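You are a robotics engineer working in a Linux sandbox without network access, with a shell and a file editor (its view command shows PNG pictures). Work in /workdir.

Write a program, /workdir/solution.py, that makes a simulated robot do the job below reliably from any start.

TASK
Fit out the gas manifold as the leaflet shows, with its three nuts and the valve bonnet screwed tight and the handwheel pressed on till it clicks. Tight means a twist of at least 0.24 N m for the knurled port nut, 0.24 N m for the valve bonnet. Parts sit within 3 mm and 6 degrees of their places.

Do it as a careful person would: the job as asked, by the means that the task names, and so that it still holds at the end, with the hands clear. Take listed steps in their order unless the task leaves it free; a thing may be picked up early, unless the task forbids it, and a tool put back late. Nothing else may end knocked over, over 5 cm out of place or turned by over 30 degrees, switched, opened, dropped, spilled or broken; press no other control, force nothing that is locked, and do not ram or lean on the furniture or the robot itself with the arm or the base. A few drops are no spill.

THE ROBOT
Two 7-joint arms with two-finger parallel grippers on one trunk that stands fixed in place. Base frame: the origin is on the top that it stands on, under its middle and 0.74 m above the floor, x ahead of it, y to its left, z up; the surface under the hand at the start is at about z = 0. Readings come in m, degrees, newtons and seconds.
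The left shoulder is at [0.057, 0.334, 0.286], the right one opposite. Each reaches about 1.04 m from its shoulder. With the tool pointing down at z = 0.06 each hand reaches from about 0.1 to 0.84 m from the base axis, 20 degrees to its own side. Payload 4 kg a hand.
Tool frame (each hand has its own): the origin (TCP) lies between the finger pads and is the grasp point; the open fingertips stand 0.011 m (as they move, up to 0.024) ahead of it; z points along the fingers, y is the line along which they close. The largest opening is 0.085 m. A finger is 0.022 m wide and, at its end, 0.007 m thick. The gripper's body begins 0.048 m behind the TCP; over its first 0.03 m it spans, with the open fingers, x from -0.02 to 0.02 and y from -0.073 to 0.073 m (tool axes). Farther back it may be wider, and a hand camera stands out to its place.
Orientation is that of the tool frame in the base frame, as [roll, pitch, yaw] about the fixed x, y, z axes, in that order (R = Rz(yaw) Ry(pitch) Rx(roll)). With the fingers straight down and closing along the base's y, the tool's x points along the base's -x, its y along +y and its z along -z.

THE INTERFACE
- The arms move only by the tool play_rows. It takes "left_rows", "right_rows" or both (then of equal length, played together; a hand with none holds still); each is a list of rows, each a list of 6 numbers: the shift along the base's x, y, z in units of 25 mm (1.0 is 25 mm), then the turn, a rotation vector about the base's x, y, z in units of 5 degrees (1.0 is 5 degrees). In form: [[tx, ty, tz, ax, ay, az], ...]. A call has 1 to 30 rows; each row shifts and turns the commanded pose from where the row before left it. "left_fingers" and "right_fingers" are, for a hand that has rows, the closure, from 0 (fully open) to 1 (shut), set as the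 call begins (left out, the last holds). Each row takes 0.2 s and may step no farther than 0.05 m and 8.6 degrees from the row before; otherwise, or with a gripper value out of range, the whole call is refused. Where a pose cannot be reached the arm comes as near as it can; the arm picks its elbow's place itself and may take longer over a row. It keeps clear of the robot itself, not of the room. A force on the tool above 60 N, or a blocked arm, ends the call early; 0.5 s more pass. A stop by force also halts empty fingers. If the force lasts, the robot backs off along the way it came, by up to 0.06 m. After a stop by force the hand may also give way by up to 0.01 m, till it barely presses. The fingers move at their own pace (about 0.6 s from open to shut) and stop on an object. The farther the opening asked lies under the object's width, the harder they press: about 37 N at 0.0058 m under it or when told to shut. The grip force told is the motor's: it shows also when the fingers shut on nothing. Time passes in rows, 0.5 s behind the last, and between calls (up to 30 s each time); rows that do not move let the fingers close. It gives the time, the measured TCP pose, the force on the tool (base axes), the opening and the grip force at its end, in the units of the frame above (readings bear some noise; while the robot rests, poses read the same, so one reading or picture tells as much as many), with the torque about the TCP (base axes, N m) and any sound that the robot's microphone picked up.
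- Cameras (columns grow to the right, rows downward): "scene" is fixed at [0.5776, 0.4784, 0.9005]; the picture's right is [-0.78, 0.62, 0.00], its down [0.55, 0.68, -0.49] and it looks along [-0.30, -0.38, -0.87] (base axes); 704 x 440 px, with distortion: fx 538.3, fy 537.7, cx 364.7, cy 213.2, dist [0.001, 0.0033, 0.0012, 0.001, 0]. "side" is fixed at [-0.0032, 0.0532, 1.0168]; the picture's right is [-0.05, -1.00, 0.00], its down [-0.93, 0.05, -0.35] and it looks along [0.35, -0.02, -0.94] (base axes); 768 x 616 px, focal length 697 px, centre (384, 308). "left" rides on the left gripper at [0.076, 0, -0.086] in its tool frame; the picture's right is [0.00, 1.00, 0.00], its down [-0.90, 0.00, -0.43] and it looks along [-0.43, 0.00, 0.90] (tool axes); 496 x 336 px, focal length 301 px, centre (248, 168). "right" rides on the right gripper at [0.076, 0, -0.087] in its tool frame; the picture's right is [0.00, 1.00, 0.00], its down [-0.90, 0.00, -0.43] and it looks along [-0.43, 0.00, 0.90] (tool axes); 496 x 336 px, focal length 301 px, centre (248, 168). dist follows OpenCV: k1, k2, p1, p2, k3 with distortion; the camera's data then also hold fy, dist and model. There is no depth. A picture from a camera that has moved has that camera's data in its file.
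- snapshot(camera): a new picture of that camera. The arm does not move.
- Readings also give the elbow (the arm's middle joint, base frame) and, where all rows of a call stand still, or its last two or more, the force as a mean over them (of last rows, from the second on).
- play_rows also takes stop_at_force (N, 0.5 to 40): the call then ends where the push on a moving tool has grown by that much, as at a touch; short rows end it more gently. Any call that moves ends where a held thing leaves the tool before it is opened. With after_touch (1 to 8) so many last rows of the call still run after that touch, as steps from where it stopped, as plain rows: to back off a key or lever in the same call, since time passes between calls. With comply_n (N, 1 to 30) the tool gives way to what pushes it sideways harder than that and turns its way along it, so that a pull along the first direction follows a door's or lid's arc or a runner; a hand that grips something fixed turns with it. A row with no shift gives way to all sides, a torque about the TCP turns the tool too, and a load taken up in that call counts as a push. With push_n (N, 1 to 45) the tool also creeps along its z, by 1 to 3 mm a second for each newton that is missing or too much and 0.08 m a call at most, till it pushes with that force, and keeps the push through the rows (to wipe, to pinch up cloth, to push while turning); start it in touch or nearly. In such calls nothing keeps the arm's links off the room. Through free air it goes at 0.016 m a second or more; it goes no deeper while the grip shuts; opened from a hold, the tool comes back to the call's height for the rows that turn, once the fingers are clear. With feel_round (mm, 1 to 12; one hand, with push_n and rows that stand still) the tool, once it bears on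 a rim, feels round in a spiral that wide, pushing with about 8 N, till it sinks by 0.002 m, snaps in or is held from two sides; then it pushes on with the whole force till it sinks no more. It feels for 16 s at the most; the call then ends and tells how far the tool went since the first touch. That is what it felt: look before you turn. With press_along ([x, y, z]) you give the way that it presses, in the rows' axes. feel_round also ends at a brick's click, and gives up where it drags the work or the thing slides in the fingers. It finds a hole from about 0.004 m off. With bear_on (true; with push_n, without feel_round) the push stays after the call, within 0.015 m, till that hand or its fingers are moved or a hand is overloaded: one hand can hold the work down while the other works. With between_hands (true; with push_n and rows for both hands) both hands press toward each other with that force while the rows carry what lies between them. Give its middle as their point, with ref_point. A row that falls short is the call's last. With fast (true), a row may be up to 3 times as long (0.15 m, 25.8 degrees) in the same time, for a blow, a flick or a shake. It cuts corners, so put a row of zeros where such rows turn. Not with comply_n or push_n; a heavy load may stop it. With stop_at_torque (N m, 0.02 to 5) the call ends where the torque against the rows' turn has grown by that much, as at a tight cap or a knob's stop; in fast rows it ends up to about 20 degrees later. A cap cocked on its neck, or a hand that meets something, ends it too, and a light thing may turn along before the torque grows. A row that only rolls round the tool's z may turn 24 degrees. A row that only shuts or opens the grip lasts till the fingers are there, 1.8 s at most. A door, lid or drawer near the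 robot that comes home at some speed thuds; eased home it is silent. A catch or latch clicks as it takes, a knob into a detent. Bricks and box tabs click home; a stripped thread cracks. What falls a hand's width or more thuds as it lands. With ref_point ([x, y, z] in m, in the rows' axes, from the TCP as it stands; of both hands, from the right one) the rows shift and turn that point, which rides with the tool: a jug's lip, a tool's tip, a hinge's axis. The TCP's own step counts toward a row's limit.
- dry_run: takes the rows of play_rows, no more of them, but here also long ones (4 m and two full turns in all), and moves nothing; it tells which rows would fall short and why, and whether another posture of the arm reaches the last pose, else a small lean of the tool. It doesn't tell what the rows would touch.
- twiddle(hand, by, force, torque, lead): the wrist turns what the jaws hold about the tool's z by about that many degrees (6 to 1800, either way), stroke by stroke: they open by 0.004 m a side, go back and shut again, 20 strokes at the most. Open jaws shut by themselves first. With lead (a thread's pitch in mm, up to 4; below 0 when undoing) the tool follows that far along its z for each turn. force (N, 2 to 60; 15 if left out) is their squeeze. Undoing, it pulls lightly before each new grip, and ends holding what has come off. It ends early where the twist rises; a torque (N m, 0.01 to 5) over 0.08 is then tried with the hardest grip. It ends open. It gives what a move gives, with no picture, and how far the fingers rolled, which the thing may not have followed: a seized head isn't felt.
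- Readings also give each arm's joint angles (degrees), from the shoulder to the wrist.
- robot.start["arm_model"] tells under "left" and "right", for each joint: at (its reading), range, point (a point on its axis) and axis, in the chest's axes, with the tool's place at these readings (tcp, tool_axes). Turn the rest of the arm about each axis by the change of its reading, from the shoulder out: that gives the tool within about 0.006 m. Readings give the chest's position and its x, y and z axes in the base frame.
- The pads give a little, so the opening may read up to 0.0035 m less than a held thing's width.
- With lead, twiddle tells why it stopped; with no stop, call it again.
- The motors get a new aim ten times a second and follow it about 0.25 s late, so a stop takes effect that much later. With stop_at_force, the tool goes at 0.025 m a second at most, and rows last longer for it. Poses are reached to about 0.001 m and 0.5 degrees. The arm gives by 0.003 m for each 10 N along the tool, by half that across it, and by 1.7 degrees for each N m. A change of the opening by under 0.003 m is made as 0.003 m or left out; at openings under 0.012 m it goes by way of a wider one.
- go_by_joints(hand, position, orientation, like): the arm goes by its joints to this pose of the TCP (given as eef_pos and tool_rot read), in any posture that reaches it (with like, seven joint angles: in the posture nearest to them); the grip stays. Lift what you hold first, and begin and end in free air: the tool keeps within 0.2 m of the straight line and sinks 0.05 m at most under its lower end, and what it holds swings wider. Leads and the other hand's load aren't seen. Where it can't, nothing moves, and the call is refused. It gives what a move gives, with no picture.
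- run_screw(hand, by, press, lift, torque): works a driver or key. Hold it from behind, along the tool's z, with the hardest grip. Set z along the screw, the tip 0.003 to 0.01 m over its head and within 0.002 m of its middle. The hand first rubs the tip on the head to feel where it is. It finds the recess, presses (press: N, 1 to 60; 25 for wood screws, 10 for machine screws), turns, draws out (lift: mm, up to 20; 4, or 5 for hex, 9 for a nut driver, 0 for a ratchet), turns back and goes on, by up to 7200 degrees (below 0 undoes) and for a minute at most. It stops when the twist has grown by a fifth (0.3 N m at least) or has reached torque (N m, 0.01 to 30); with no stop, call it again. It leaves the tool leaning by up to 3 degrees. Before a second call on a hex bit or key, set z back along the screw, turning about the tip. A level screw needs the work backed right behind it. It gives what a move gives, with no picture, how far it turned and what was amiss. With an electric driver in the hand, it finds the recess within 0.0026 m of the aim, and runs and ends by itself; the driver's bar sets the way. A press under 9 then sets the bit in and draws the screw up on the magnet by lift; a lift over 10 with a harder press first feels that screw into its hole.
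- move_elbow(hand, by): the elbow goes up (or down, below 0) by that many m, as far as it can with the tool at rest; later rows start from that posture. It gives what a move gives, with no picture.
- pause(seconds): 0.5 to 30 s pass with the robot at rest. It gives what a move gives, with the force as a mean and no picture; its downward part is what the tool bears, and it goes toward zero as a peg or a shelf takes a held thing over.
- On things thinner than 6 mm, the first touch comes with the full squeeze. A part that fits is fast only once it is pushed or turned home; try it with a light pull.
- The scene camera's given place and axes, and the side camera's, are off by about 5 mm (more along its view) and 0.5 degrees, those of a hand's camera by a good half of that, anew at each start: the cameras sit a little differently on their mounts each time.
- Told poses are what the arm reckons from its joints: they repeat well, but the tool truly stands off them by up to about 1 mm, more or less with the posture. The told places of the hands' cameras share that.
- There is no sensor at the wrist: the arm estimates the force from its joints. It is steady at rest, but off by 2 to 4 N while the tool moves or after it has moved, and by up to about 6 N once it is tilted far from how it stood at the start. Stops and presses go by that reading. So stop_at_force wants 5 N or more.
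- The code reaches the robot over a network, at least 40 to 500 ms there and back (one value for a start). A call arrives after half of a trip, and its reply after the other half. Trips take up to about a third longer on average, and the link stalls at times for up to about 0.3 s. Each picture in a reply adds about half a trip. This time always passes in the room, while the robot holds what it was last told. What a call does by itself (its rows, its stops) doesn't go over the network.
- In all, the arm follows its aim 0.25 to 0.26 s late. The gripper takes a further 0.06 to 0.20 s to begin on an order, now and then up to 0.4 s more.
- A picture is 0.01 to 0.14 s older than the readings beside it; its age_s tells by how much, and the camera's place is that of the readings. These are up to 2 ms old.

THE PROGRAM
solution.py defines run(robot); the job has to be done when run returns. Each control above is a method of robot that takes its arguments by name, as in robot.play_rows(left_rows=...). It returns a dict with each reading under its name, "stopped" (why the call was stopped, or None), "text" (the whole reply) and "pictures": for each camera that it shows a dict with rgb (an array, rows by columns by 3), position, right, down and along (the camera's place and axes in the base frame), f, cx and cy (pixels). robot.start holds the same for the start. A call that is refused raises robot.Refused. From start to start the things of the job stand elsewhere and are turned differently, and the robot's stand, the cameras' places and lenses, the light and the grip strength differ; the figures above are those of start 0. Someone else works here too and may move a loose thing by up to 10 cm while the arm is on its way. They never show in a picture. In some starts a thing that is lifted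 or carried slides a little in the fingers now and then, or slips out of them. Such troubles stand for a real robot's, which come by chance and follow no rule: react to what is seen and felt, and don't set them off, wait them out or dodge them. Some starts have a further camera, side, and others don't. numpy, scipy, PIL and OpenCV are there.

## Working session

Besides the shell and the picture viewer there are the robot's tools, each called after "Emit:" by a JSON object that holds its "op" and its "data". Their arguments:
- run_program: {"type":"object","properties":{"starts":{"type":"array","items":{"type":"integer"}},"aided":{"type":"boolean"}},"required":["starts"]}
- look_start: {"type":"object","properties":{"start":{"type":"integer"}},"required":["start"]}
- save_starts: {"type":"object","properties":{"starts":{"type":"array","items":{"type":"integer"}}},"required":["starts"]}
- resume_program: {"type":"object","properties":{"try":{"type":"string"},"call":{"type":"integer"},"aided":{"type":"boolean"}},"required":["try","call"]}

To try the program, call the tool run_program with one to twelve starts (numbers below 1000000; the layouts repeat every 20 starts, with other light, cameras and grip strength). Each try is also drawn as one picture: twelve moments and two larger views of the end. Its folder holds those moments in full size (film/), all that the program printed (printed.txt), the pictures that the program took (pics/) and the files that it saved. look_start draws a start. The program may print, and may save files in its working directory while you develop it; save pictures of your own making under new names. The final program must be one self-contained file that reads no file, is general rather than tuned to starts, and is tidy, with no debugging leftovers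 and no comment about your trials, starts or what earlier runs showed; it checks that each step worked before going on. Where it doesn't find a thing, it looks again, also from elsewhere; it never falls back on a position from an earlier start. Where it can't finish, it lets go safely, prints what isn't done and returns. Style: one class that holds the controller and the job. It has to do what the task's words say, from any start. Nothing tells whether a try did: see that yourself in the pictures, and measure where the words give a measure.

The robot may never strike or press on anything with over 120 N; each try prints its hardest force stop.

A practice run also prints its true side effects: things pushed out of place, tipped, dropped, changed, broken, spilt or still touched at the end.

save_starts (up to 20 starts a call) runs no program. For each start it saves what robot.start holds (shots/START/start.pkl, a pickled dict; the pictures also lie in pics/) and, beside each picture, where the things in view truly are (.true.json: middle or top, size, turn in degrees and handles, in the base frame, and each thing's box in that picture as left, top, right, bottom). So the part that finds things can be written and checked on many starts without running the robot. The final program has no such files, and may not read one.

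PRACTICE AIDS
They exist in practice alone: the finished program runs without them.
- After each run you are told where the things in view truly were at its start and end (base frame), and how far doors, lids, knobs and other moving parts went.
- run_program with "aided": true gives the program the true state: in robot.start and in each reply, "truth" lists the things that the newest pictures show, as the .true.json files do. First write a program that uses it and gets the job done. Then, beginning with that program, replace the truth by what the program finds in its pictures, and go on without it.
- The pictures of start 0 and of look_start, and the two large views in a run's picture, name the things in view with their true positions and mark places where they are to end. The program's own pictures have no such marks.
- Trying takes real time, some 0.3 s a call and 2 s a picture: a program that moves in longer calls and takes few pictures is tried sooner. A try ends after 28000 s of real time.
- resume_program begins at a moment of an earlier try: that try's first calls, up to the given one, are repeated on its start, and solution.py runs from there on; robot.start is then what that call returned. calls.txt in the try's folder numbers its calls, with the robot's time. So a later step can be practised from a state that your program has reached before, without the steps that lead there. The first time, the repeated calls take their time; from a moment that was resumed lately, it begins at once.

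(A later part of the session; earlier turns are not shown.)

View /workdir/tmp/a.png

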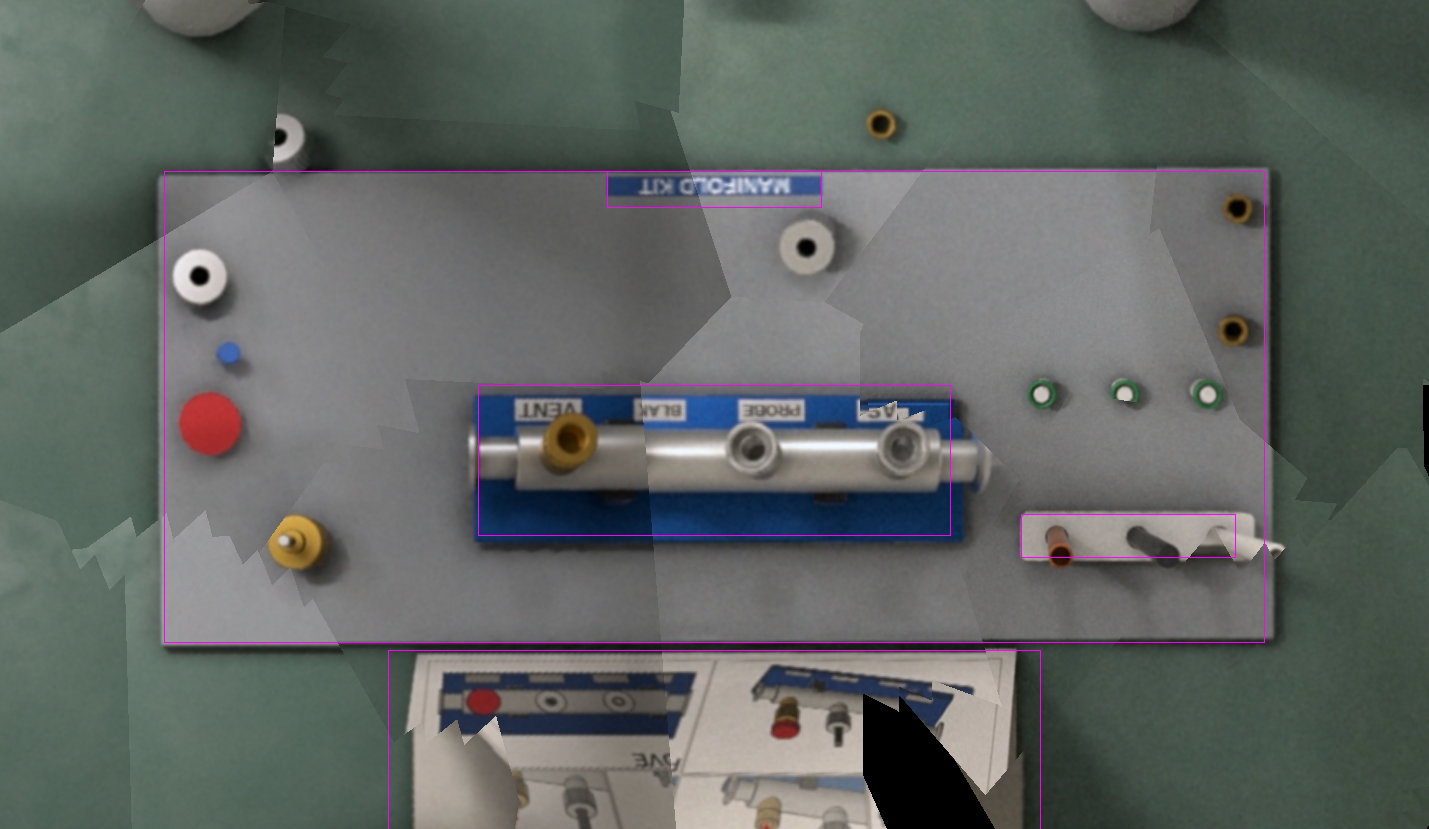

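```bash
cd /workdir && wc -l src/*.py && cat src/00_head.py src/10_shapes.py
```

```text
  185 src/00_head.py
   96 src/10_shapes.py
  239 src/15_motion.py
  264 src/20_vision.py
  287 src/30_find.py
  228 src/40_handle.py
  221 src/50_job.py
 1520 total
"""Fit out the gas manifold: rings, ferrules, tubes, nuts, poppet, bonnet and handwheel.

Everything is found with the two hand cameras, by fitting models of the round parts to the edges
in the pictures.  Lengths are in metres and angles in degrees.  A tool pose is the array
(x, y, z, heading, pitch): the fingers point down, tipped by pitch about their closing line and
then turned by heading about the vertical.  A body is a kind of thing with a centre and an axis.
A step that fails raises RuntimeError; the job then tidies up and tries that part again.
"""
import itertools
from types import SimpleNamespace

import cv2
import numpy as np
from scipy.spatial.transform import Rotation

UP = np.array([0.0, 0.0, 1.0])

# The robot.
SIDE = {"left": 1, "right": -1}
OTHER = {"left": "right", "right": "left"}
SHOULDER = {"left": np.array([0.06, 0.33, 0.286]), "right": np.array([0.06, -0.33, 0.286])}
READY = {hand: np.array([0.39, 0.40 * side, 0.21, 50.0 * side, 0.0]) for hand, side in SIDE.items()}
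UPPER_ARM, FOREARM, WRIST_TO_TCP = 0.4208, 0.3143, 0.31
JOINT_LOW = np.array([-150, 1, -1, 20, -120, 10, -167])
JOINT_HIGH = np.array([150, 110, 1, 143, 120, 113, 167])
MAST = [((-0.11, -0.05, 0.0), (0.05, 0.05, 0.8)), ((0.0, -0.03, 0.07), (0.088, 0.03, 0.115))]
FULL_OPENING = 0.085
HALF_PAD = 0.011
CAMERA_PLACE = np.array([0.0763, 0.0, -0.0861])
CAMERA_AXES = np.array([[0.0, 1.0, 0.0], [-0.9027, 0.0, -0.4303], [-0.4303, 0.0, 0.9027]])
STILL = [0.0] * 6
BACK_OFF = 0.045

# Edge fitting; step and noise are in pixels, a score is the mean strength of the edges met.
EDGE_STEP = 0.5
EDGE_NOISE = 1.5
GOOD_SCORE = 0.36

# The kit, in the frame of the manifold: origin on the bench under its middle, y along it.
PORT_TOP = 0.098
PORTS = {"GAS": 0.12, "PROBE": 0.04, "BLANK": -0.04, "VENT": -0.12}
PEGS = [(-0.055, 0.23, 0.021), (-0.055, 0.285, 0.021), (-0.055, 0.34, 0.021)]
RACK_HOLES = [(0.045, 0.238, 0.049), (0.045, 0.29, 0.049), (0.045, 0.342, 0.049)]
BOARD = ((-0.21, -0.385, 0.0), (0.12, 0.385, 0.01))
LABEL = ((-0.21, -0.075, 0.01), (-0.185, 0.075, 0.01))
PLATE = ((-0.06, -0.165, 0.0), (0.045, 0.165, 0.02))
PIPE = ((-0.022, -0.195, 0.034), (0.022, 0.195, 0.078))
RACK = ((0.03, 0.215, 0.0), (0.06, 0.365, 0.03))
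LEAFLET = ((0.125, -0.228, 0.0), (0.30, 0.228, 0.28))
SHELF = ((0.19, -1.0, 0.42), (0.5, 1.0, 0.8))
WORK_AREA = ((-0.31, -0.5, -1.0), (0.24, 0.52, 1.0))
WALLS = [((0.32, -1.0, 0.0), (0.5, 1.0, 1.0)), ((-0.6, 0.70, 0.0), (0.5, 1.0, 1.0))]

# The leaflet's steps, in order.
TUBES = {"GAS": "copper pipe", "PROBE": "ceramic tube", "BLANK": "blanking rod"}
STEPS = ([("ring", port) for port in TUBES] + [("ferrule", port) for port in TUBES]
         + [(tube, port) for port, tube in TUBES.items()] + [("nut", port) for port in TUBES]
         + [("poppet", "VENT"), ("bonnet", "VENT"), ("handwheel", "VENT")])
THREAD_PITCH = 1.5
RUN_IN = {"nut": 0.0045, "bonnet": 0.0045}
GRIP_ABOVE = {"nut": 0.008, "bonnet": 0.001}
TIGHT = 0.30


def unit(vector):
    return vector / np.maximum(np.linalg.norm(vector, axis=-1, keepdims=True), 1e-12)


def dot(first, second):
    return (first * second).sum(-1)


def wrap(degrees):
    return (degrees + 180) % 360 - 180


def tilt_of(axis):
    return np.degrees(np.arccos(np.clip(axis[..., 2], -1, 1)))


def about(axis, degrees):
    return Rotation.from_rotvec(np.asarray(axis) * degrees, degrees=True).as_matrix()


def combinations(*ranges):
    return np.array(list(itertools.product(*ranges)), float)


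def grid(reach, step, heights=(0.0,)):
    """Shifts on a level square grid, repeated at the given heights."""
    line = np.arange(-reach, reach + step / 2, step)
    return combinations(line, line, heights)


def cross_axes(axis):
    """Two unit vectors at right angles to the axis and to each other."""
    first = unit(np.cross(axis, (1.0, 0.0, 0.0) if abs(axis[0]) < 0.9 else (0.0, 1.0, 0.0)))
    return first, np.cross(axis, first)


def corners(box):
    return combinations(*zip(*box))


def box_distance(points, box):
    low, high = np.array(box)
    beyond = np.maximum(low - points, points - high)
    return np.linalg.norm(np.maximum(beyond, 0), axis=-1) + np.minimum(beyond.max(axis=-1), 0)


def tool_axes(poses):
    """Columns: the tool's x, y and z in the base frame."""
    return Rotation.from_euler("ZY", poses[..., 3:], degrees=True).as_matrix() * (-1, 1, -1)


def shifted(poses, shift):
    moved = np.array(poses, float)
    moved[..., :3] += shift
    return moved


def poses_placing(tool_point, places, angles):
    """The poses with these headings and pitches that bring a point of the tool to the places."""
    poses = np.concatenate([np.zeros(np.shape(angles)[:-1] + (3,)), angles], axis=-1)
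    return shifted(poses, places - dot(tool_axes(poses), np.asarray(tool_point)[..., None, :]))


def between(start, end, step, turn):
    """Evenly spaced poses after start, up to end."""
    count = max(np.linalg.norm((end - start)[:3]) / step, np.linalg.norm((end - start)[3:]) / turn)
    return np.linspace(start, end, max(int(np.ceil(count)), 1) + 1)[1:]


def posture(hand, poses):
    """Joint angles and elbow place of an arm that takes the poses with its elbow highest."""
    mirror = np.array([1, SIDE[hand], 1])
    axes = tool_axes(poses)
    tool_x, tool_z = axes[..., 0] * mirror, axes[..., 2] * mirror
    span = poses[..., :3] * mirror - WRIST_TO_TCP * tool_z - SHOULDER["left"]
    length, out = np.linalg.norm(span, axis=-1), unit(span * (1, 1, 0))
    bend = np.arccos(np.clip((length ** 2 - UPPER_ARM ** 2 - FOREARM ** 2)
                             / (2 * UPPER_ARM * FOREARM), -1, 1))
    lean = (np.arccos(span[..., 2] / length)
            - np.arctan2(FOREARM * np.sin(bend), UPPER_ARM + FOREARM * np.cos(bend)))
    upper, fore, under = (np.sin(angle)[..., None] * out + np.cos(angle)[..., None] * UP
                          for angle in (lean, lean + bend, lean + bend + np.pi / 2))
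    hinge = unit(np.cross(fore, tool_z))
    joints = [-np.arctan2(out[..., 1], out[..., 0]), lean, 0 * lean, bend,
              np.arctan2(dot(tool_z, np.cross(UP, out)), dot(tool_z, under)),
              np.arccos(np.clip(dot(tool_z, fore), -1, 1)),
              np.arctan2(-dot(tool_x, hinge), -dot(tool_x, np.cross(hinge, tool_z)))]
    return np.degrees(np.stack(joints, axis=-1)), (SHOULDER["left"] + UPPER_ARM * upper) * mirror


def tip_reach(opening):
    """How far the fingertips stand ahead of the TCP at an opening."""
    swing = 0.0376 - (FULL_OPENING - opening) / 2
    return 0.011 + 0.97 * (np.sqrt(0.0571 ** 2 - swing ** 2) - 0.043)


def tool_balls(opening):
    """Balls (x, y, z, radius) that cover the fingers, the gripper and the wrist."""
    pad, tip = opening / 2, tip_reach(opening)
    quarter = [(0.0105, pad + 0.0005, tip - 0.0005, 0.0005),
               (0.0105, pad + 0.007, tip - 0.0005, 0.0005),
               (0.0, pad + 0.0035, tip - 0.0035, 0.0035), (0.006, pad + 0.006, tip - 0.011, 0.006),
               (0.0, pad + 0.013, tip - 0.024, 0.013), (0.0, pad + 0.018, tip - 0.045, 0.018),
               (0.0, 0.05, -0.06, 0.024), (0.0, 0.02, -0.07, 0.022), (0.0, 0.0, -0.095, 0.046)]
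    balls = [np.multiply(ball, (x, y, 1, 1)) for ball in quarter for x in (1, -1) for y in (1, -1)]
    balls += [(0.0, 0.0, z, 0.05) for z in np.linspace(-0.14, -WRIST_TO_TCP, 5)]
    for y in (1, -1):
        balls += [(0.081, 0.01 * y, -0.092, 0.031), (0.05, 0.028 * y, -0.165, 0.026),
                  (-0.052, 0.008 * y, -0.09, 0.026)]
    return np.unique(np.array(balls) + 0.0, axis=0)


def arm_balls(hand, poses, opening):
    """Centres and radii of balls that cover an arm from its elbow on, at each of the poses."""
    balls, axes = tool_balls(opening), tool_axes(poses)
    wrist, elbow = poses[:, :3] - WRIST_TO_TCP * axes[..., 2], posture(hand, poses)[1]
    centres = np.concatenate([poses[:, None, :3] + balls[:, :3] @ axes.transpose(0, 2, 1),
                              np.linspace(elbow, wrist, 4, endpoint=False, axis=1)], axis=1)
    return centres, np.r_[balls[:, 3], 0.09, 0.075, 0.065, 0.06]


def shape(outline, creases=(), colour=None, unseen=(), **facts):
    """A solid of revolution from its section, given in mm as (radius, height) counter-clockwise.

    The corners listed in creases show as edges even against the thing itself; those in unseen
    never do.  For a part, seat is the height of its centre when fitted and pinch is how far above
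    its centre the fingertips go.
    """
    section = np.array(outline, float) / 1000
    sides = np.roll(section, -1, axis=0) - section
    filled = cv2.fillPoly(np.zeros((400, 120), np.uint8),
                          [np.round(section * 4000 + (0, 200)).astype(np.int32)], 1)
    return SimpleNamespace(
        section=section, normals=unit(sides[:, ::-1] * (1, -1)), creases=creases, unseen=unseen,
        colour=colour, solid=cv2.erode(filled, np.ones((3, 3))) > 0, radius=section[:, 0].max(),
        foot=section[:, 1].min(), top=section[:, 1].max(), **facts)


def tube(bore, colour):
    return shape([(bore, -38.6), (5.85, -38.6), (5.85, 38.6), (bore, 38.6)], (0, 1, 2, 3), colour,
                 seat=0.111, pinch=0.012)


SHAPES = {
    "arm base": shape([(0, -170), (48, -170), (48, 170), (0, 170)]),
    "peg": shape([(0, -11), (8, -11), (8, -2), (5.4, -2), (5.4, 3), (0, 3)]),
    "rack hole": shape([(6.5, -39), (15, -39), (15, -19), (6.5, -19)]),
    "port": shape([(6.3, -40), (13.2, -40), (13.2, -12), (13.2, -0.1), (10.3, -0.3), (10.3, -6),
                   (6.3, -6)], (3, 4, 6), unseen=(0, 1, 2)),
    "vent": shape([(7.25, -40), (13.2, -40), (13.2, -12), (13.2, -0.1), (7.25, -0.3)], (3, 4),
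                  "brass", unseen=(0, 1, 2)),
    "ring": shape([(7.95 + 1.8 * np.cos(angle), 1.8 * np.sin(angle))
                   for angle in np.radians(np.arange(0, 360, 30))], (), "green",
                  seat=0.094, pinch=-0.003),
    "ferrule": shape([(6.2, -6.4), (9.75, -6.3), (9.75, 6.5), (6.2, 6.6)], (0, 1, 2, 3), "brass",
                     seat=0.103, pinch=-0.002),
    "copper pipe": tube(4.6, "copper"),
    "ceramic tube": tube(3.0, "white"),
    "blanking rod": tube(0.0, "black"),
    "nut": shape([(14.4, -11.7), (17.75, -11.7), (17.75, 11.4), (6.3, 11.8), (6.3, 6.5),
                  (14.4, 6.5)], (0, 1, 2, 3), seat=0.102, pinch=-0.008),
    "poppet": shape([(0, -13), (6.9, -13), (6.9, 13.1), (0, 13.1)], (1, 2), "blue",
                    seat=0.0955, pinch=0.0045),
    "bonnet": shape([(14.4, -20.6), (17.75, -20.6), (17.75, 2.4), (7.9, 2.4), (7.9, 8.8), (4, 8.8),
                     (4, 20.5), (0, 20.5), (0, -1), (14.4, -1)], (0, 1, 2, 4, 6), "brass",
                    seat=0.110, pinch=-0.016),
    "handwheel": shape([(4.2, -8.8), (19.5, -8.8), (20.6, -1), (20.6, 8.8), (0, 8.8), (0, 3),
                        (4.2, 3)], (0, 1, 3), "red", seat=0.128, pinch=-0.005),
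}
EITHER_WAY_UP = ("ring", "ferrule", "poppet", *TUBES.values())


def body(kind, centre, axis=UP, stand=None):
    """A thing somewhere; stand is the peg or rack hole that it is kept in, if any."""
    return SimpleNamespace(kind=kind, shape=SHAPES[kind], centre=np.array(centre, float),
                           axis=unit(np.array(axis, float)), stand=stand, score=0.0)


def radius_and_height(thing, points):
    offset = points - thing.centre
    height = offset @ thing.axis
    return np.sqrt(np.maximum(dot(offset, offset) - height ** 2, 0)), height


def inside(thing, points):
    radius, height = radius_and_height(thing, points)
    rows = np.clip(np.round(height * 4000) + 200, 0, 399).astype(int)
    return thing.shape.solid[rows, np.minimum(np.round(radius * 4000), 119).astype(int)]


def body_distance(points, thing):
    """Distance from the points to the cylinder round a thing."""
    form = thing.shape
    return box_distance(np.stack(radius_and_height(thing, points), axis=-1),
                        ((-form.radius, form.foot), (form.radius, form.top)))


def rim_points(thing):
    """Points round the corners of a thing's section."""
    first, second = cross_axes(thing.axis)
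    out = np.array([np.cos(angle) * first + np.sin(angle) * second
                    for angle in np.radians(np.arange(0, 360, 45))])
    return np.concatenate([thing.centre + radius * out + height * thing.axis
                           for radius, height in thing.shape.section])


def resting_height(form, tilt):
    """How high the centre of a thing that leans by tilt stands above its lowest point."""
    angle = np.radians(tilt)
    return (form.section @ (abs(np.sin(angle)), -np.cos(angle))).max() + 0.0004


def apart(first, second):
    """Level distance between points."""
    return np.linalg.norm(first[..., :2] - second[..., :2], axis=-1)
```

```bash
cd /workdir && cat src/15_motion.py src/20_vision.py
```

```text
class ManifoldJob:
    """Moves the two arms, reads their cameras and fits the parts in the leaflet's order."""

    def __init__(self, robot):
        self.robot = robot
        self.reading = robot.start
        self.aim, self.aim_axes = {}, {}
        for hand in SIDE:
            self.take_up_pose(hand)
        self.held = dict.fromkeys(SIDE)  # bodies in the tool frame
        self.mount = {hand: np.zeros(6) for hand in SIDE}  # shift and turn of each camera
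        self.white = {hand: np.ones(3, np.float32) for hand in SIDE}
        self.kit_origin, self.kit_yaw = None, 0.0
        self.loose = []
        self.fitted = {port: [] for port in PORTS}
        self.last_seen = {}

    # ------------------------------------------------------------------ moving

    def command(self, control, **arguments):
        try:
            self.reading = getattr(self.robot, control)(**arguments)
        except self.robot.Refused as refusal:
            raise RuntimeError(f"{control} was refused: {refusal}") from refusal
        return self.reading

    def opening(self, hand):
        return self.reading[hand + "_opening"]

    def position(self, hand):
        return np.array(self.reading[hand + "_eef_pos"], float)

    def orientation(self, hand):
        return Rotation.from_euler("xyz", self.reading[hand + "_tool_rot"], degrees=True).as_matrix()

    def take_up_pose(self, hand):
        """Count further moves from where the tool is measured to be."""
        axes = self.aim_axes[hand] = self.orientation(hand)
        angles = np.arctan2((-axes[0, 1], axes[2, 0]), (axes[1, 1], -axes[2, 2]))
        self.aim[hand] = np.r_[self.position(hand), np.degrees(angles)]

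    def play(self, hand, poses, step=0.03, **options):
        """Move in straight legs through the poses; False if the arm did not get there."""
        start = self.aim[hand]
        points = [start]
        for pose in poses:
            points += [*between(points[-1], pose, step, 7.0), pose]
        points = np.array(points)
        axes = Rotation.from_matrix(np.concatenate([[self.aim_axes[hand]], tool_axes(points)]))
        rows = np.hstack([np.diff(points[:, :3], axis=0, prepend=[start[:3]]) / 0.025,
                          (axes[1:] * axes[:-1].inv()).as_rotvec(degrees=True) / 5]).tolist()
        if np.abs(rows[0]).max() < 1e-6:
            del rows[0]
        for first in range(0, len(rows), 30):
            reply = self.command("play_rows", **{hand + "_rows": rows[first:first + 30]}, **options)
            if reply["stopped"]:
                break
        twisted = Rotation.from_matrix(self.orientation(hand)) * axes[-1].inv()
        if (reply["stopped"] or twisted.magnitude() > np.radians(2.0)
                or np.linalg.norm(self.position(hand) - points[-1, :3]) > 0.004):
            self.log("  play short", hand, points[-1], self.position(hand), reply["stopped"], [t[:150] for t in reply["text"].split("\n") if "reach" in t], reply[hand + "_joint angles"])  # DEV
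            self.take_up_pose(hand)
            return False
        self.aim[hand], self.aim_axes[hand] = points[-1], axes[-1].as_matrix()
        return True

    def go(self, hand, *poses, **options):
        if not self.play(hand, poses, **options):
            self.check_hold(hand)
            raise RuntimeError(f"the {hand} arm stopped short: {self.reading['stopped']}")

    def touch_down(self, hand, depth, force=8.0):
        """Go straight down by depth at the most; True if something stopped the tool."""
        start = self.aim[hand]
        if self.play(hand, [shifted(start, -depth * UP)], step=0.003, stop_at_force=force):
            return False
        self.aim[hand] = np.r_[start[:2], self.aim[hand][2], start[3:]]
        self.aim_axes[hand] = tool_axes(start)
        return True

    def set_fingers(self, hand, opening):
        closure = float(np.clip(1 - opening / FULL_OPENING, 0, 1))
        self.command("play_rows", **{hand + "_rows": [STILL] * 2, hand + "_fingers": closure})

    def travel(self, hand, goal):
        """Go to a pose round whatever is in the way; False if there is no way."""
        for other_moved in (False, True):
            path = self.route(hand, self.aim[hand], goal)
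            if path is not None:
                break
            if other_moved or not self.park(OTHER[hand]):
                return False
        self.go(hand, *path)
        self.raise_elbow(hand)
        return True

    def raise_elbow(self, hand):
        elbow = np.array(self.reading[hand + "_elbow"])
        highest = posture(hand, self.aim[hand])[1]
        if np.linalg.norm(elbow - highest) > 0.07:
            self.command("move_elbow", hand=hand, by=float(highest[2] - elbow[2]) + 0.01)
            self.log("  elbow", hand, elbow, highest, self.reading[hand + "_elbow"], self.position(hand) - self.aim[hand][:3])  # DEV

    def make_ready(self, hand):
        """Bring an arm that is in free air to its ready pose, with every joint unwound."""
        turn = Rotation.from_matrix(tool_axes(READY[hand])).as_euler("xyz", degrees=True)
        self.command("go_by_joints", hand=hand, position=READY[hand][:3].tolist(),
                     orientation=turn.tolist(), like=posture(hand, READY[hand])[0].tolist())
        self.take_up_pose(hand)
        self.log("ready", hand, self.aim[hand], self.reading[hand + "_joint angles"])  # DEV

    def park(self, hand):
        """Take a hand out of the other's way; False if it is there already or cannot go."""
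        if np.linalg.norm(self.aim[hand][:3] - READY[hand][:3]) < 0.01:
            return False
        path = self.route(hand, self.aim[hand], READY[hand])
        if path is None:
            return False
        self.go(hand, *path)
        wound = self.reading[hand + "_joint angles"] - posture(hand, READY[hand])[0]
        if np.abs(wound).max() > 20:
            self.log("wound", hand, wound)  # DEV
            self.make_ready(hand)
        return True

    def use(self, hand):
        self.park(OTHER[hand])

    # ------------------------------------------------------------------ keeping clear

    def kit_point(self, points):
        return self.kit_origin + np.asarray(points) @ about(UP, self.kit_yaw).T

    def kit_coordinates(self, points):
        return (points - self.kit_origin) @ about(UP, self.kit_yaw)

    def port(self, name):
        return body("vent" if name == "VENT" else "port", self.kit_point((0, PORTS[name], PORT_TOP)))

    def stack(self, name):
        """A port and what has been fitted to it."""
        return [self.port(name)] + self.fitted[name]

    def floor_height(self, point):
        local = self.kit_coordinates(point)
        return max([0.0] + [box[1][2] for box in (BOARD, PLATE)
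                            if box_distance(local * (1, 1, 0), box) < 0.001])

    def room(self, points, without=()):
        """Distance from each point to the nearest known thing, the moving arms aside."""
        gaps = [points[..., 2]] + [box_distance(points, box) for box in MAST]
        things = [body("arm base", shoulder * (1, 1, 0.6)) for shoulder in SHOULDER.values()]
        if self.kit_origin is not None:
            local = self.kit_coordinates(points)
            gaps += [box_distance(local, box) for box in (BOARD, PLATE, PIPE, RACK, SHELF, *WALLS)]
            foot, top = np.array(LEAFLET)
            face = unit(np.array([foot[2] - top[2], 0, top[0] - foot[0]]))
            gaps.append(np.maximum(box_distance(local, LEAFLET), (local - foot) @ face))
            things += [body("peg", self.kit_point(peg)) for peg in PEGS]
            things += self.loose + [thing for name in PORTS for thing in self.stack(name)]
        gap = np.min(gaps, axis=0)
        for thing in things:
            if not any(thing is other for other in without):
                near = apart(points, thing.centre) < gap + 0.05
                gap[near] = np.minimum(gap[near], body_distance(points[near], thing))
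        return gap

    def clearance(self, hand, poses, opening, held=None, without=(), other_at=None):
        """How far an arm and its load keep from everything at each pose; -1 where out of reach."""
        joints = posture(hand, poses)[0]
        reached = ((joints >= JOINT_LOW) & (joints <= JOINT_HIGH)).all(axis=1)
        gaps = np.full(len(poses), -1.0)
        if not reached.any():
            return gaps
        poses = poses[reached]
        centres, radii = arm_balls(hand, poses, opening)
        if held is not None:
            load = poses[:, None, :3] + rim_points(held) @ tool_axes(poses).transpose(0, 2, 1)
            centres = np.concatenate([centres, load], axis=1)
            radii = np.r_[radii, np.zeros(load.shape[1])]
        gap = self.room(centres, without)
        other = OTHER[hand]
        other_pose = self.aim[other] if other_at is None else other_at
        other_centres, other_radii = arm_balls(other, other_pose[None], FULL_OPENING)
        upper_arm = np.linspace(SHOULDER[other], posture(other, other_pose)[1], 6)
        for centre, radius in [*zip(other_centres[0], other_radii), *zip(upper_arm, [0.06] * 6)]:
            if radius > 0.015:
                gap = np.minimum(gap, np.linalg.norm(centres - centre, axis=-1) - radius - 0.015)
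        gaps[reached] = (gap - radii).min(axis=1)
        return gaps

    def route(self, hand, start, goal):
        """The shortest of some simple paths from start to goal that is clear, or None."""
        def gaps(poses):
            return self.clearance(hand, np.array(poses), self.opening(hand), self.held[hand])

        def raised(pose, height):
            return np.r_[pose[:2], max(pose[2], height), pose[3:]]

        start_gap, goal_gap = gaps([start, goal])
        if goal_gap < 0:
            return None
        paths = []
        for turns, height in itertools.product((0, 360, -360), (0.0, 0.09, 0.13, 0.17, 0.21, 0.25)):
            end = np.r_[goal[:3], start[3] + wrap(goal[3] - start[3]) + turns, goal[4]]
            rise, drop, middle = raised(start, height), raised(end, height), (start + end) / 2
            outward = unit((middle[:3] - SHOULDER[hand]) * (1, 1, 0))
            detour = np.r_[SHOULDER[hand][:2] + 0.36 * outward[:2], max(height, 0.13), middle[3], 0]
            for vias in ([], [detour], [np.r_[drop[:3], rise[3:]]], [np.r_[rise[:3], drop[3:]]]):
                path = [start]
                for pose in (rise, *vias, drop, end):
                    if np.abs(pose - path[-1]).max() > 1e-6:
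                        path.append(pose)
                legs = np.diff(path, axis=0) * (1, 1, 1, 0.003, 0.003)
                paths.append((np.linalg.norm(legs, axis=1).sum() + 0.02 * len(path), path))
        for _, path in sorted(paths, key=lambda entry: entry[0]):
            poses = np.concatenate([[start]] + [between(*leg, 0.008, 5.0)
                                                for leg in zip(path, path[1:])])
            from_start, from_goal = (np.linalg.norm(poses[:, :3] - end[:3], axis=1)
                                     for end in (start, goal))
            needed = np.minimum(0.015, np.minimum(start_gap - 0.001 + 0.2 * from_start,
                                                  goal_gap - 0.001 + 0.2 * from_goal))
            if start_gap < 0:
                needed[from_start < 0.03] = -1
            if (gaps(poses) >= np.where(from_start < 0.03, needed, np.maximum(needed, 0))).all():
                return path[1:] or [start]
        return None

    def effort(self, hand, poses):
        """A measure of how far the poses are from where a hand is."""
        here = self.aim[hand]
        roll = posture(hand, poses)[0][:, 6] - posture(hand, here)[0][6]
        return (np.linalg.norm(poses[:, :3] - here[:3], axis=1) / 0.1 + np.abs(roll) / 70
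                + np.abs(poses[:, 4] - here[4]) / 40)

    @staticmethod
    def hands_by_distance(point):
        return sorted(SIDE, key=lambda hand: apart(point, SHOULDER[hand]))

    # ------------------------------------------------------------------ pictures

    def snap(self, hand):
        """A hand camera's picture with its place corrected by the calibration."""
        picture = self.robot.snapshot(camera=hand)["pictures"][hand]
        told = np.array([picture[key] for key in ("right", "down", "along")], float)
        view = SimpleNamespace(
            hand=hand, told_place=np.array(picture["position"], float),
            told_axes=Rotation.from_matrix(told).as_matrix(), focal=picture["f"],
            middle=np.array([picture["cx"], picture["cy"]]) - 0.5,
            opening=self.opening(hand), raw=picture["rgb"].astype(np.float32))
        view.tool = view.told_axes.T @ CAMERA_AXES
        view.tcp = view.told_place - view.tool @ CAMERA_PLACE
        self.apply_calibration(view)
        self.keep(view, picture)  # DEV
        return view

    def apply_calibration(self, view):
        mount = self.mount[view.hand]
        view.place = view.told_place + view.tool @ mount[:3]
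        view.axes = view.told_axes @ Rotation.from_rotvec(view.tool @ mount[3:]).as_matrix().T
        view.rgb = cv2.GaussianBlur(view.raw * self.white[view.hand], (0, 0), 0.6)
        view.tints = {}

    @staticmethod
    def project(view, points):
        local = (points - view.place) @ view.axes.T
        return view.middle + view.focal * local[..., :2] / np.maximum(local[..., 2:], 1e-3)

    @staticmethod
    def rays(view, pixels):
        flat = (np.asarray(pixels, float) - view.middle) / view.focal
        return np.concatenate([flat, np.ones_like(flat[..., :1])], axis=-1) @ view.axes

    def point_at_height(self, view, pixels, height):
        rays = self.rays(view, pixels)
        return view.place + rays * ((height - view.place[2]) / np.minimum(rays[..., 2:], -1e-3))

    def in_sight(self, view, points, margin=4, berth=0.0):
        """Which points lie in the picture and are not hidden by the fingers."""
        pixels = self.project(view, points)
        seen = ((pixels > margin) & (pixels < np.array(view.raw.shape[1::-1]) - margin)).all(-1)
        eye = (view.place - view.tcp) @ view.tool
        way = (points - view.place) @ view.tool
        for plane in (HALF_PAD + 0.001, 0.0, -HALF_PAD - 0.001):
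            share = (plane - eye[0]) / np.minimum(way[..., 0], -1e-9)
            out = np.abs(eye[1] + share * way[..., 1]) - view.opening / 2
            back = tip_reach(view.opening) + 0.001 + berth - (eye[2] + share * way[..., 2])
            seen &= ~((share < 1) & (back > 0) & (out > 0.0008 - berth)
                      & (out < 0.011 + berth + 0.8 * back))
        return seen

    @staticmethod
    def tint(view, colour):
        """How much each pixel looks like a colour, from 0 to 1."""
        if colour not in view.tints:
            red, green, blue = np.moveaxis(np.log(view.rgb + 8), -1, 0)
            grey = (red + green + blue) / 3
            light = grey - np.median(grey)
            plain = 0.25 - np.abs(red - green) - np.abs(blue - green)
            evidence = {
                "brass": lambda: np.minimum(green - blue - 0.3, 2 * (red - green + 0.05)),
                "copper": lambda: np.minimum(red - green - 0.3, green - blue - 0.1),
                "red": lambda: np.minimum(red - green - 0.5, 0.4 - np.abs(green - blue)),
                "blue": lambda: np.minimum(blue - red - 0.35, 2 * (blue - green - 0.12)),
                "green": lambda: np.minimum(green - red - 0.35, 2 * (green - blue - 0.08)),
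                "white": lambda: np.minimum(light - 0.15, plain),
                "black": lambda: np.minimum(-light - 0.45, plain + 0.1),
            }[colour]()
            view.tints[colour] = np.clip(0.5 + 3 * evidence, 0, 1).astype(np.float32)
        return view.tints[colour]

    # ------------------------------------------------------------------ fitting models to edges

    @staticmethod
    def contour(thing, eye):
        """Points on the edges of a thing seen from eye: place, tangent, outward, on its outline."""
        form, axis = thing.shape, thing.axis
        first, second = cross_axes(axis)
        toward = unit((eye - thing.centre) - axis * ((eye - thing.centre) @ axis))
        groups = []
        for index, (radius, height) in enumerate(form.section):
            if radius == 0:
                continue
            before, after = form.normals[index - 1], form.normals[index]
            angles = np.linspace(0, 2 * np.pi, int(20 + 2000 * radius), endpoint=False)[:, None]
            out = np.cos(angles) * first + np.sin(angles) * second
            points = thing.centre + radius * out + height * axis
            facing = [((r * out + z * axis) * (eye - points)).sum(1) > 0 for r, z in (before, after)]
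            rim = facing[0] != facing[1]
            keep = rim | (facing[0] & (index in form.creases))
            if before[0] * after[1] > before[1] * after[0] and index not in form.unseen:
                normals = (before[0] + after[0]) * out + (before[1] + after[1]) * axis
                groups.append((points[keep], np.cross(axis, out[keep]), normals[keep], rim[keep]))
            heights = np.arange(height + 0.0015, form.section[(index + 1) % len(form.section), 1]
                                - 0.001, 0.002)[:, None]
            lean = radius / max((eye - thing.centre) @ toward, radius)
            if after[0] > 0.99 and lean < 0.5 and index + 1 not in form.unseen:
                for side in (1, -1):
                    out = lean * toward + side * np.sqrt(1 - lean ** 2) * np.cross(axis, toward)
                    ones = np.ones_like(heights)
                    groups.append((thing.centre + radius * out + heights * axis, ones * axis,
                                   ones * out, ones[:, 0] > 0))
        points, tangents, normals, rim = (np.concatenate(column) for column in zip(*groups))
        line = unit(eye - points)[:, None] * np.geomspace(0.001, 0.08, 40)[:, None]
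        seen = ~inside(thing, points[:, None] + line).any(1)
        rim &= ~inside(thing, points[:, None] - line).any(1)
        return points[seen], tangents[seen], normals[seen], rim[seen]

    def edges(self, view, thing, span, blockers=()):
        """Edge strength across each contour point, and how its pixel moves with the point."""
        points, tangents, normals, outline = self.contour(thing, view.place)
        seen = self.in_sight(view, points)
        for blocker in blockers:
            line = np.linspace(0.01, 0.7, 90)[:, None] * (view.place - points)[:, None]
            seen &= ~inside(blocker, points[:, None] + line).any(1)
        points, tangents, normals, outline = (a[seen] for a in (points, tangents, normals, outline))
        offsets = np.arange(-span, span + 0.01, EDGE_STEP)
        if len(points) == 0:
            return SimpleNamespace(points=points, slope=points, offsets=offsets,
                                   strength=np.zeros((0, len(offsets))))
        pixels = self.project(view, points)
        along = unit(self.project(view, points + 1e-4 * tangents) - pixels)
        across = along[:, ::-1] * (1, -1)
        outward = self.project(view, points + 1e-4 * normals) - pixels
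        across *= np.where((across * outward).sum(1) < 0, -1, 1)[:, None]
        slope = np.stack([((self.project(view, points + 1e-5 * step) - pixels) * across).sum(1)
                          for step in np.eye(3)], axis=1) / 1e-5

        def sample(image, shift, aside=0.0):
            lines = (pixels + aside * along)[:, None] + (offsets + shift)[:, None] * across[:, None]
            return cv2.remap(image, lines.astype(np.float32), None, cv2.INTER_LINEAR,
                             borderMode=cv2.BORDER_REPLICATE)

        step = sum(sample(view.rgb, 0.75, aside) - sample(view.rgb, -0.75, aside)
                   for aside in (-1.0, 0.0, 1.0)) / 3
        contrast = np.linalg.norm(step, axis=2) / (sample(view.rgb, 0).mean(2) + 60)
        strength = contrast ** 2 / (contrast ** 2 + 0.1 ** 2) + 0.1 * np.minimum(contrast, 1)
        if thing.shape.colour:
            tint = self.tint(view, thing.shape.colour)
            inner, outer = sample(tint, -1.75), sample(tint, 1.75)
            strength *= np.where(outline[:, None], 0.25 + 0.75 * np.clip(inner - outer, 0, 1),
                                 0.4 + 0.4 * np.maximum(inner, outer))
        return SimpleNamespace(points=points, slope=slope, offsets=offsets, strength=strength)

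    @staticmethod
    def nearest_edges(edges, reach):
        """For each contour point: the pixels to the likeliest edge, and that edge's strength."""
        strength, offsets = edges.strength, edges.offsets
        left, middle, right = strength[:, :-2], strength[:, 1:-1], strength[:, 2:]
        merit = middle * ((middle >= left) & (middle > right)) \
            * np.exp(-0.5 * (offsets[1:-1] / reach) ** 2)
        best = (np.arange(len(merit)), merit.argmax(1))
        bend = np.minimum(left[best] - 2 * middle[best] + right[best], -1e-9)
        fine = np.clip(0.5 * (left[best] - right[best]) / bend, -0.5, 0.5)
        return offsets[1:-1][best[1]] + EDGE_STEP * fine, merit[best]

    def best_shift(self, views, things, shifts, blockers=()):
        """Of the given shifts of the things, the one that lays them best on the edges."""
        nearest = min(np.linalg.norm(view.place - things[0].centre) for view in views)
        span = np.ceil(1.3 * np.abs(shifts).max() * views[0].focal / nearest) + 2
        found = [self.edges(view, thing, span, blockers) for view in views for thing in things]
        strength = np.concatenate([edges.strength for edges in found])
        if len(strength) < 12:
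            return np.zeros(3), 0.0
        slope = np.concatenate([edges.slope for edges in found])
        columns = np.clip(np.round((slope @ shifts.T + span) / EDGE_STEP), 0, strength.shape[1] - 1)
        scores = np.take_along_axis(strength, columns.astype(int), axis=1).mean(0)
        return shifts[scores.argmax()], scores.max()

    def refine(self, views, thing, spread, tilt_spread, blockers=(), axes=np.eye(3)):
        """Fit a thing to the edges near it.

        The spreads tell how far it may have shifted along each of the axes and turned about them.
        """
        fitted = body(thing.kind, thing.centre, thing.axis, thing.stand)
        prior = np.zeros((5, 5))
        prior[:3, :3] = axes / np.square(spread) @ axes.T
        for reach in (2.5, 2.0, 1.5, 1.5, 1.0, 1.0):
            found = [self.edges(view, fitted, 5, blockers) for view in views]
            points = np.concatenate([edges.points for edges in found])
            if len(points) < 12:
                fitted.score = 0.0
                return fitted
            slope = np.concatenate([edges.slope for edges in found])
            miss, weight = np.hstack([self.nearest_edges(edges, reach) for edges in found])
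            tips = np.array(cross_axes(fitted.axis))
            prior[3:, 3:] = tips @ axes / np.square(np.radians(tilt_spread)) @ (tips @ axes).T
            design = np.hstack([slope, np.cross(points - fitted.centre, slope) @ tips.T])
            gone = np.r_[fitted.centre - thing.centre, tips @ np.cross(thing.axis, fitted.axis)]
            weighted = design.T * weight / EDGE_NOISE ** 2
            step = np.linalg.solve(weighted @ design + prior, weighted @ miss - prior @ gone)
            fitted.centre = fitted.centre + step[:3]
            fitted.axis = unit(fitted.axis + np.cross(step[3:] @ tips, fitted.axis))
            fitted.score = weight.mean()
        return fitted

    def relocate(self, views, thing, reach, blockers=(), tilt_spread=0.01):
        """Fit a thing that may have shifted sideways by up to reach."""
        shift = self.best_shift(views, [thing], grid(reach, 0.0005), blockers)[0]
        moved = body(thing.kind, thing.centre + shift, thing.axis, thing.stand)
        return self.refine(views, moved, (0.002, 0.002, 0.0001), tilt_spread, blockers)

    def resolve(self, views, kind, rough, floors):
        """The pose of a part that rests in any way, near a rough place, on one of the floors."""
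        form = SHAPES[kind]
        turn = 8 if kind in TUBES.values() else 18
        guesses = []
        for tilt in np.arange(0, 91 if kind in EITHER_WAY_UP else 181, 18):
            centre = np.r_[rough[:2], resting_height(form, tilt)]
            count = max(round(360 / turn * np.sin(np.radians(tilt))), 1)
            for heading in np.arange(count) * 360 / count:
                guess = body(kind, centre, about(UP, heading) @ about((0, 1, 0), tilt) @ UP)
                guess.centre += floors[0] * UP
                shifts = grid(0.006 + 0.6 * form.radius, 0.001, np.subtract(floors, floors[0]))
                shift, guess.score = self.best_shift(views, [guess], shifts)
                guess.centre += shift
                guesses.append(guess)
        guesses = guesses[:1] + sorted(guesses[1:], key=lambda guess: -guess.score)[:6]
        fits = [self.refine(views, self.refine(views, guess, 0.003, 15), 0.002, 6)
                for guess in guesses]
        self.log("  resolve", kind, [(round(float(tilt_of(f.axis))), round(float(f.score), 2)) for f in fits])  # DEV
        best = max(fits, key=lambda fit: fit.score + 0.03 * (tilt_of(fit.axis) < 8))
        if kind in EITHER_WAY_UP and best.axis[2] < 0:
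            best.axis = -best.axis
        standing = np.add(floors, resting_height(form, 0))
        height = standing[np.abs(standing - best.centre[2]).argmin()]
        if tilt_of(best.axis) < 8 and abs(height - best.centre[2]) < 0.003:
            return self.relocate(views, body(kind, np.r_[best.centre[:2], height]), 0.002)
        return best

    def adjust(self, views):
        """Fit the manifold's place and the camera's mounting to views of the four ports."""
        hand = views[0].hand
        prior = np.diag(1 / np.array([0.003] * 3 + [0.006] * 3 + [0.05, 0.05, 0.00005, 0.1]) ** 2)
        far, near = grid(0.021, 0.0007, np.arange(-5, 6) * 0.003), grid(0.005, 0.0005, (-0.002, 0, 0.002))
        for shifts, reach in ((far, 1), (far, 1), (near, 1), *[(None, r) for r in (2, 1.5, 1, 1, 1)]):
            ports = [self.port(name) for name in PORTS]
            designs, misses, weights = [], [], []
            for view in views:
                if shifts is not None:
                    shift = self.best_shift([view], ports, shifts @ view.axes)[0]
                for port in ports:
                    edges = self.edges(view, port, 4)
                    miss, weight = self.nearest_edges(edges, reach)
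                    if shifts is not None:
                        miss, weight = edges.slope @ shift, np.full(len(miss), 0.05)
                    designs.append(np.hstack([
                        -edges.slope @ view.tool,
                        -np.cross(edges.points - view.place, edges.slope) @ view.tool, edges.slope,
                        np.cross(edges.points - self.kit_origin, edges.slope)[:, 2:]]))
                    misses.append(miss)
                    weights.append(weight)
            design, miss, weight = (np.concatenate(a) for a in (designs, misses, weights))
            gone = np.r_[self.mount[hand], 0, 0, self.kit_origin[2], 0]
            weighted = design.T * weight / EDGE_NOISE ** 2
            step = np.linalg.solve(weighted @ design + prior, weighted @ miss - prior @ gone)
            self.mount[hand] = self.mount[hand] + step[:6]
            self.kit_origin = self.kit_origin + step[6:9]
            self.kit_yaw += np.degrees(step[9])
            for view in views:
                self.apply_calibration(view)
        return weight.mean()
```

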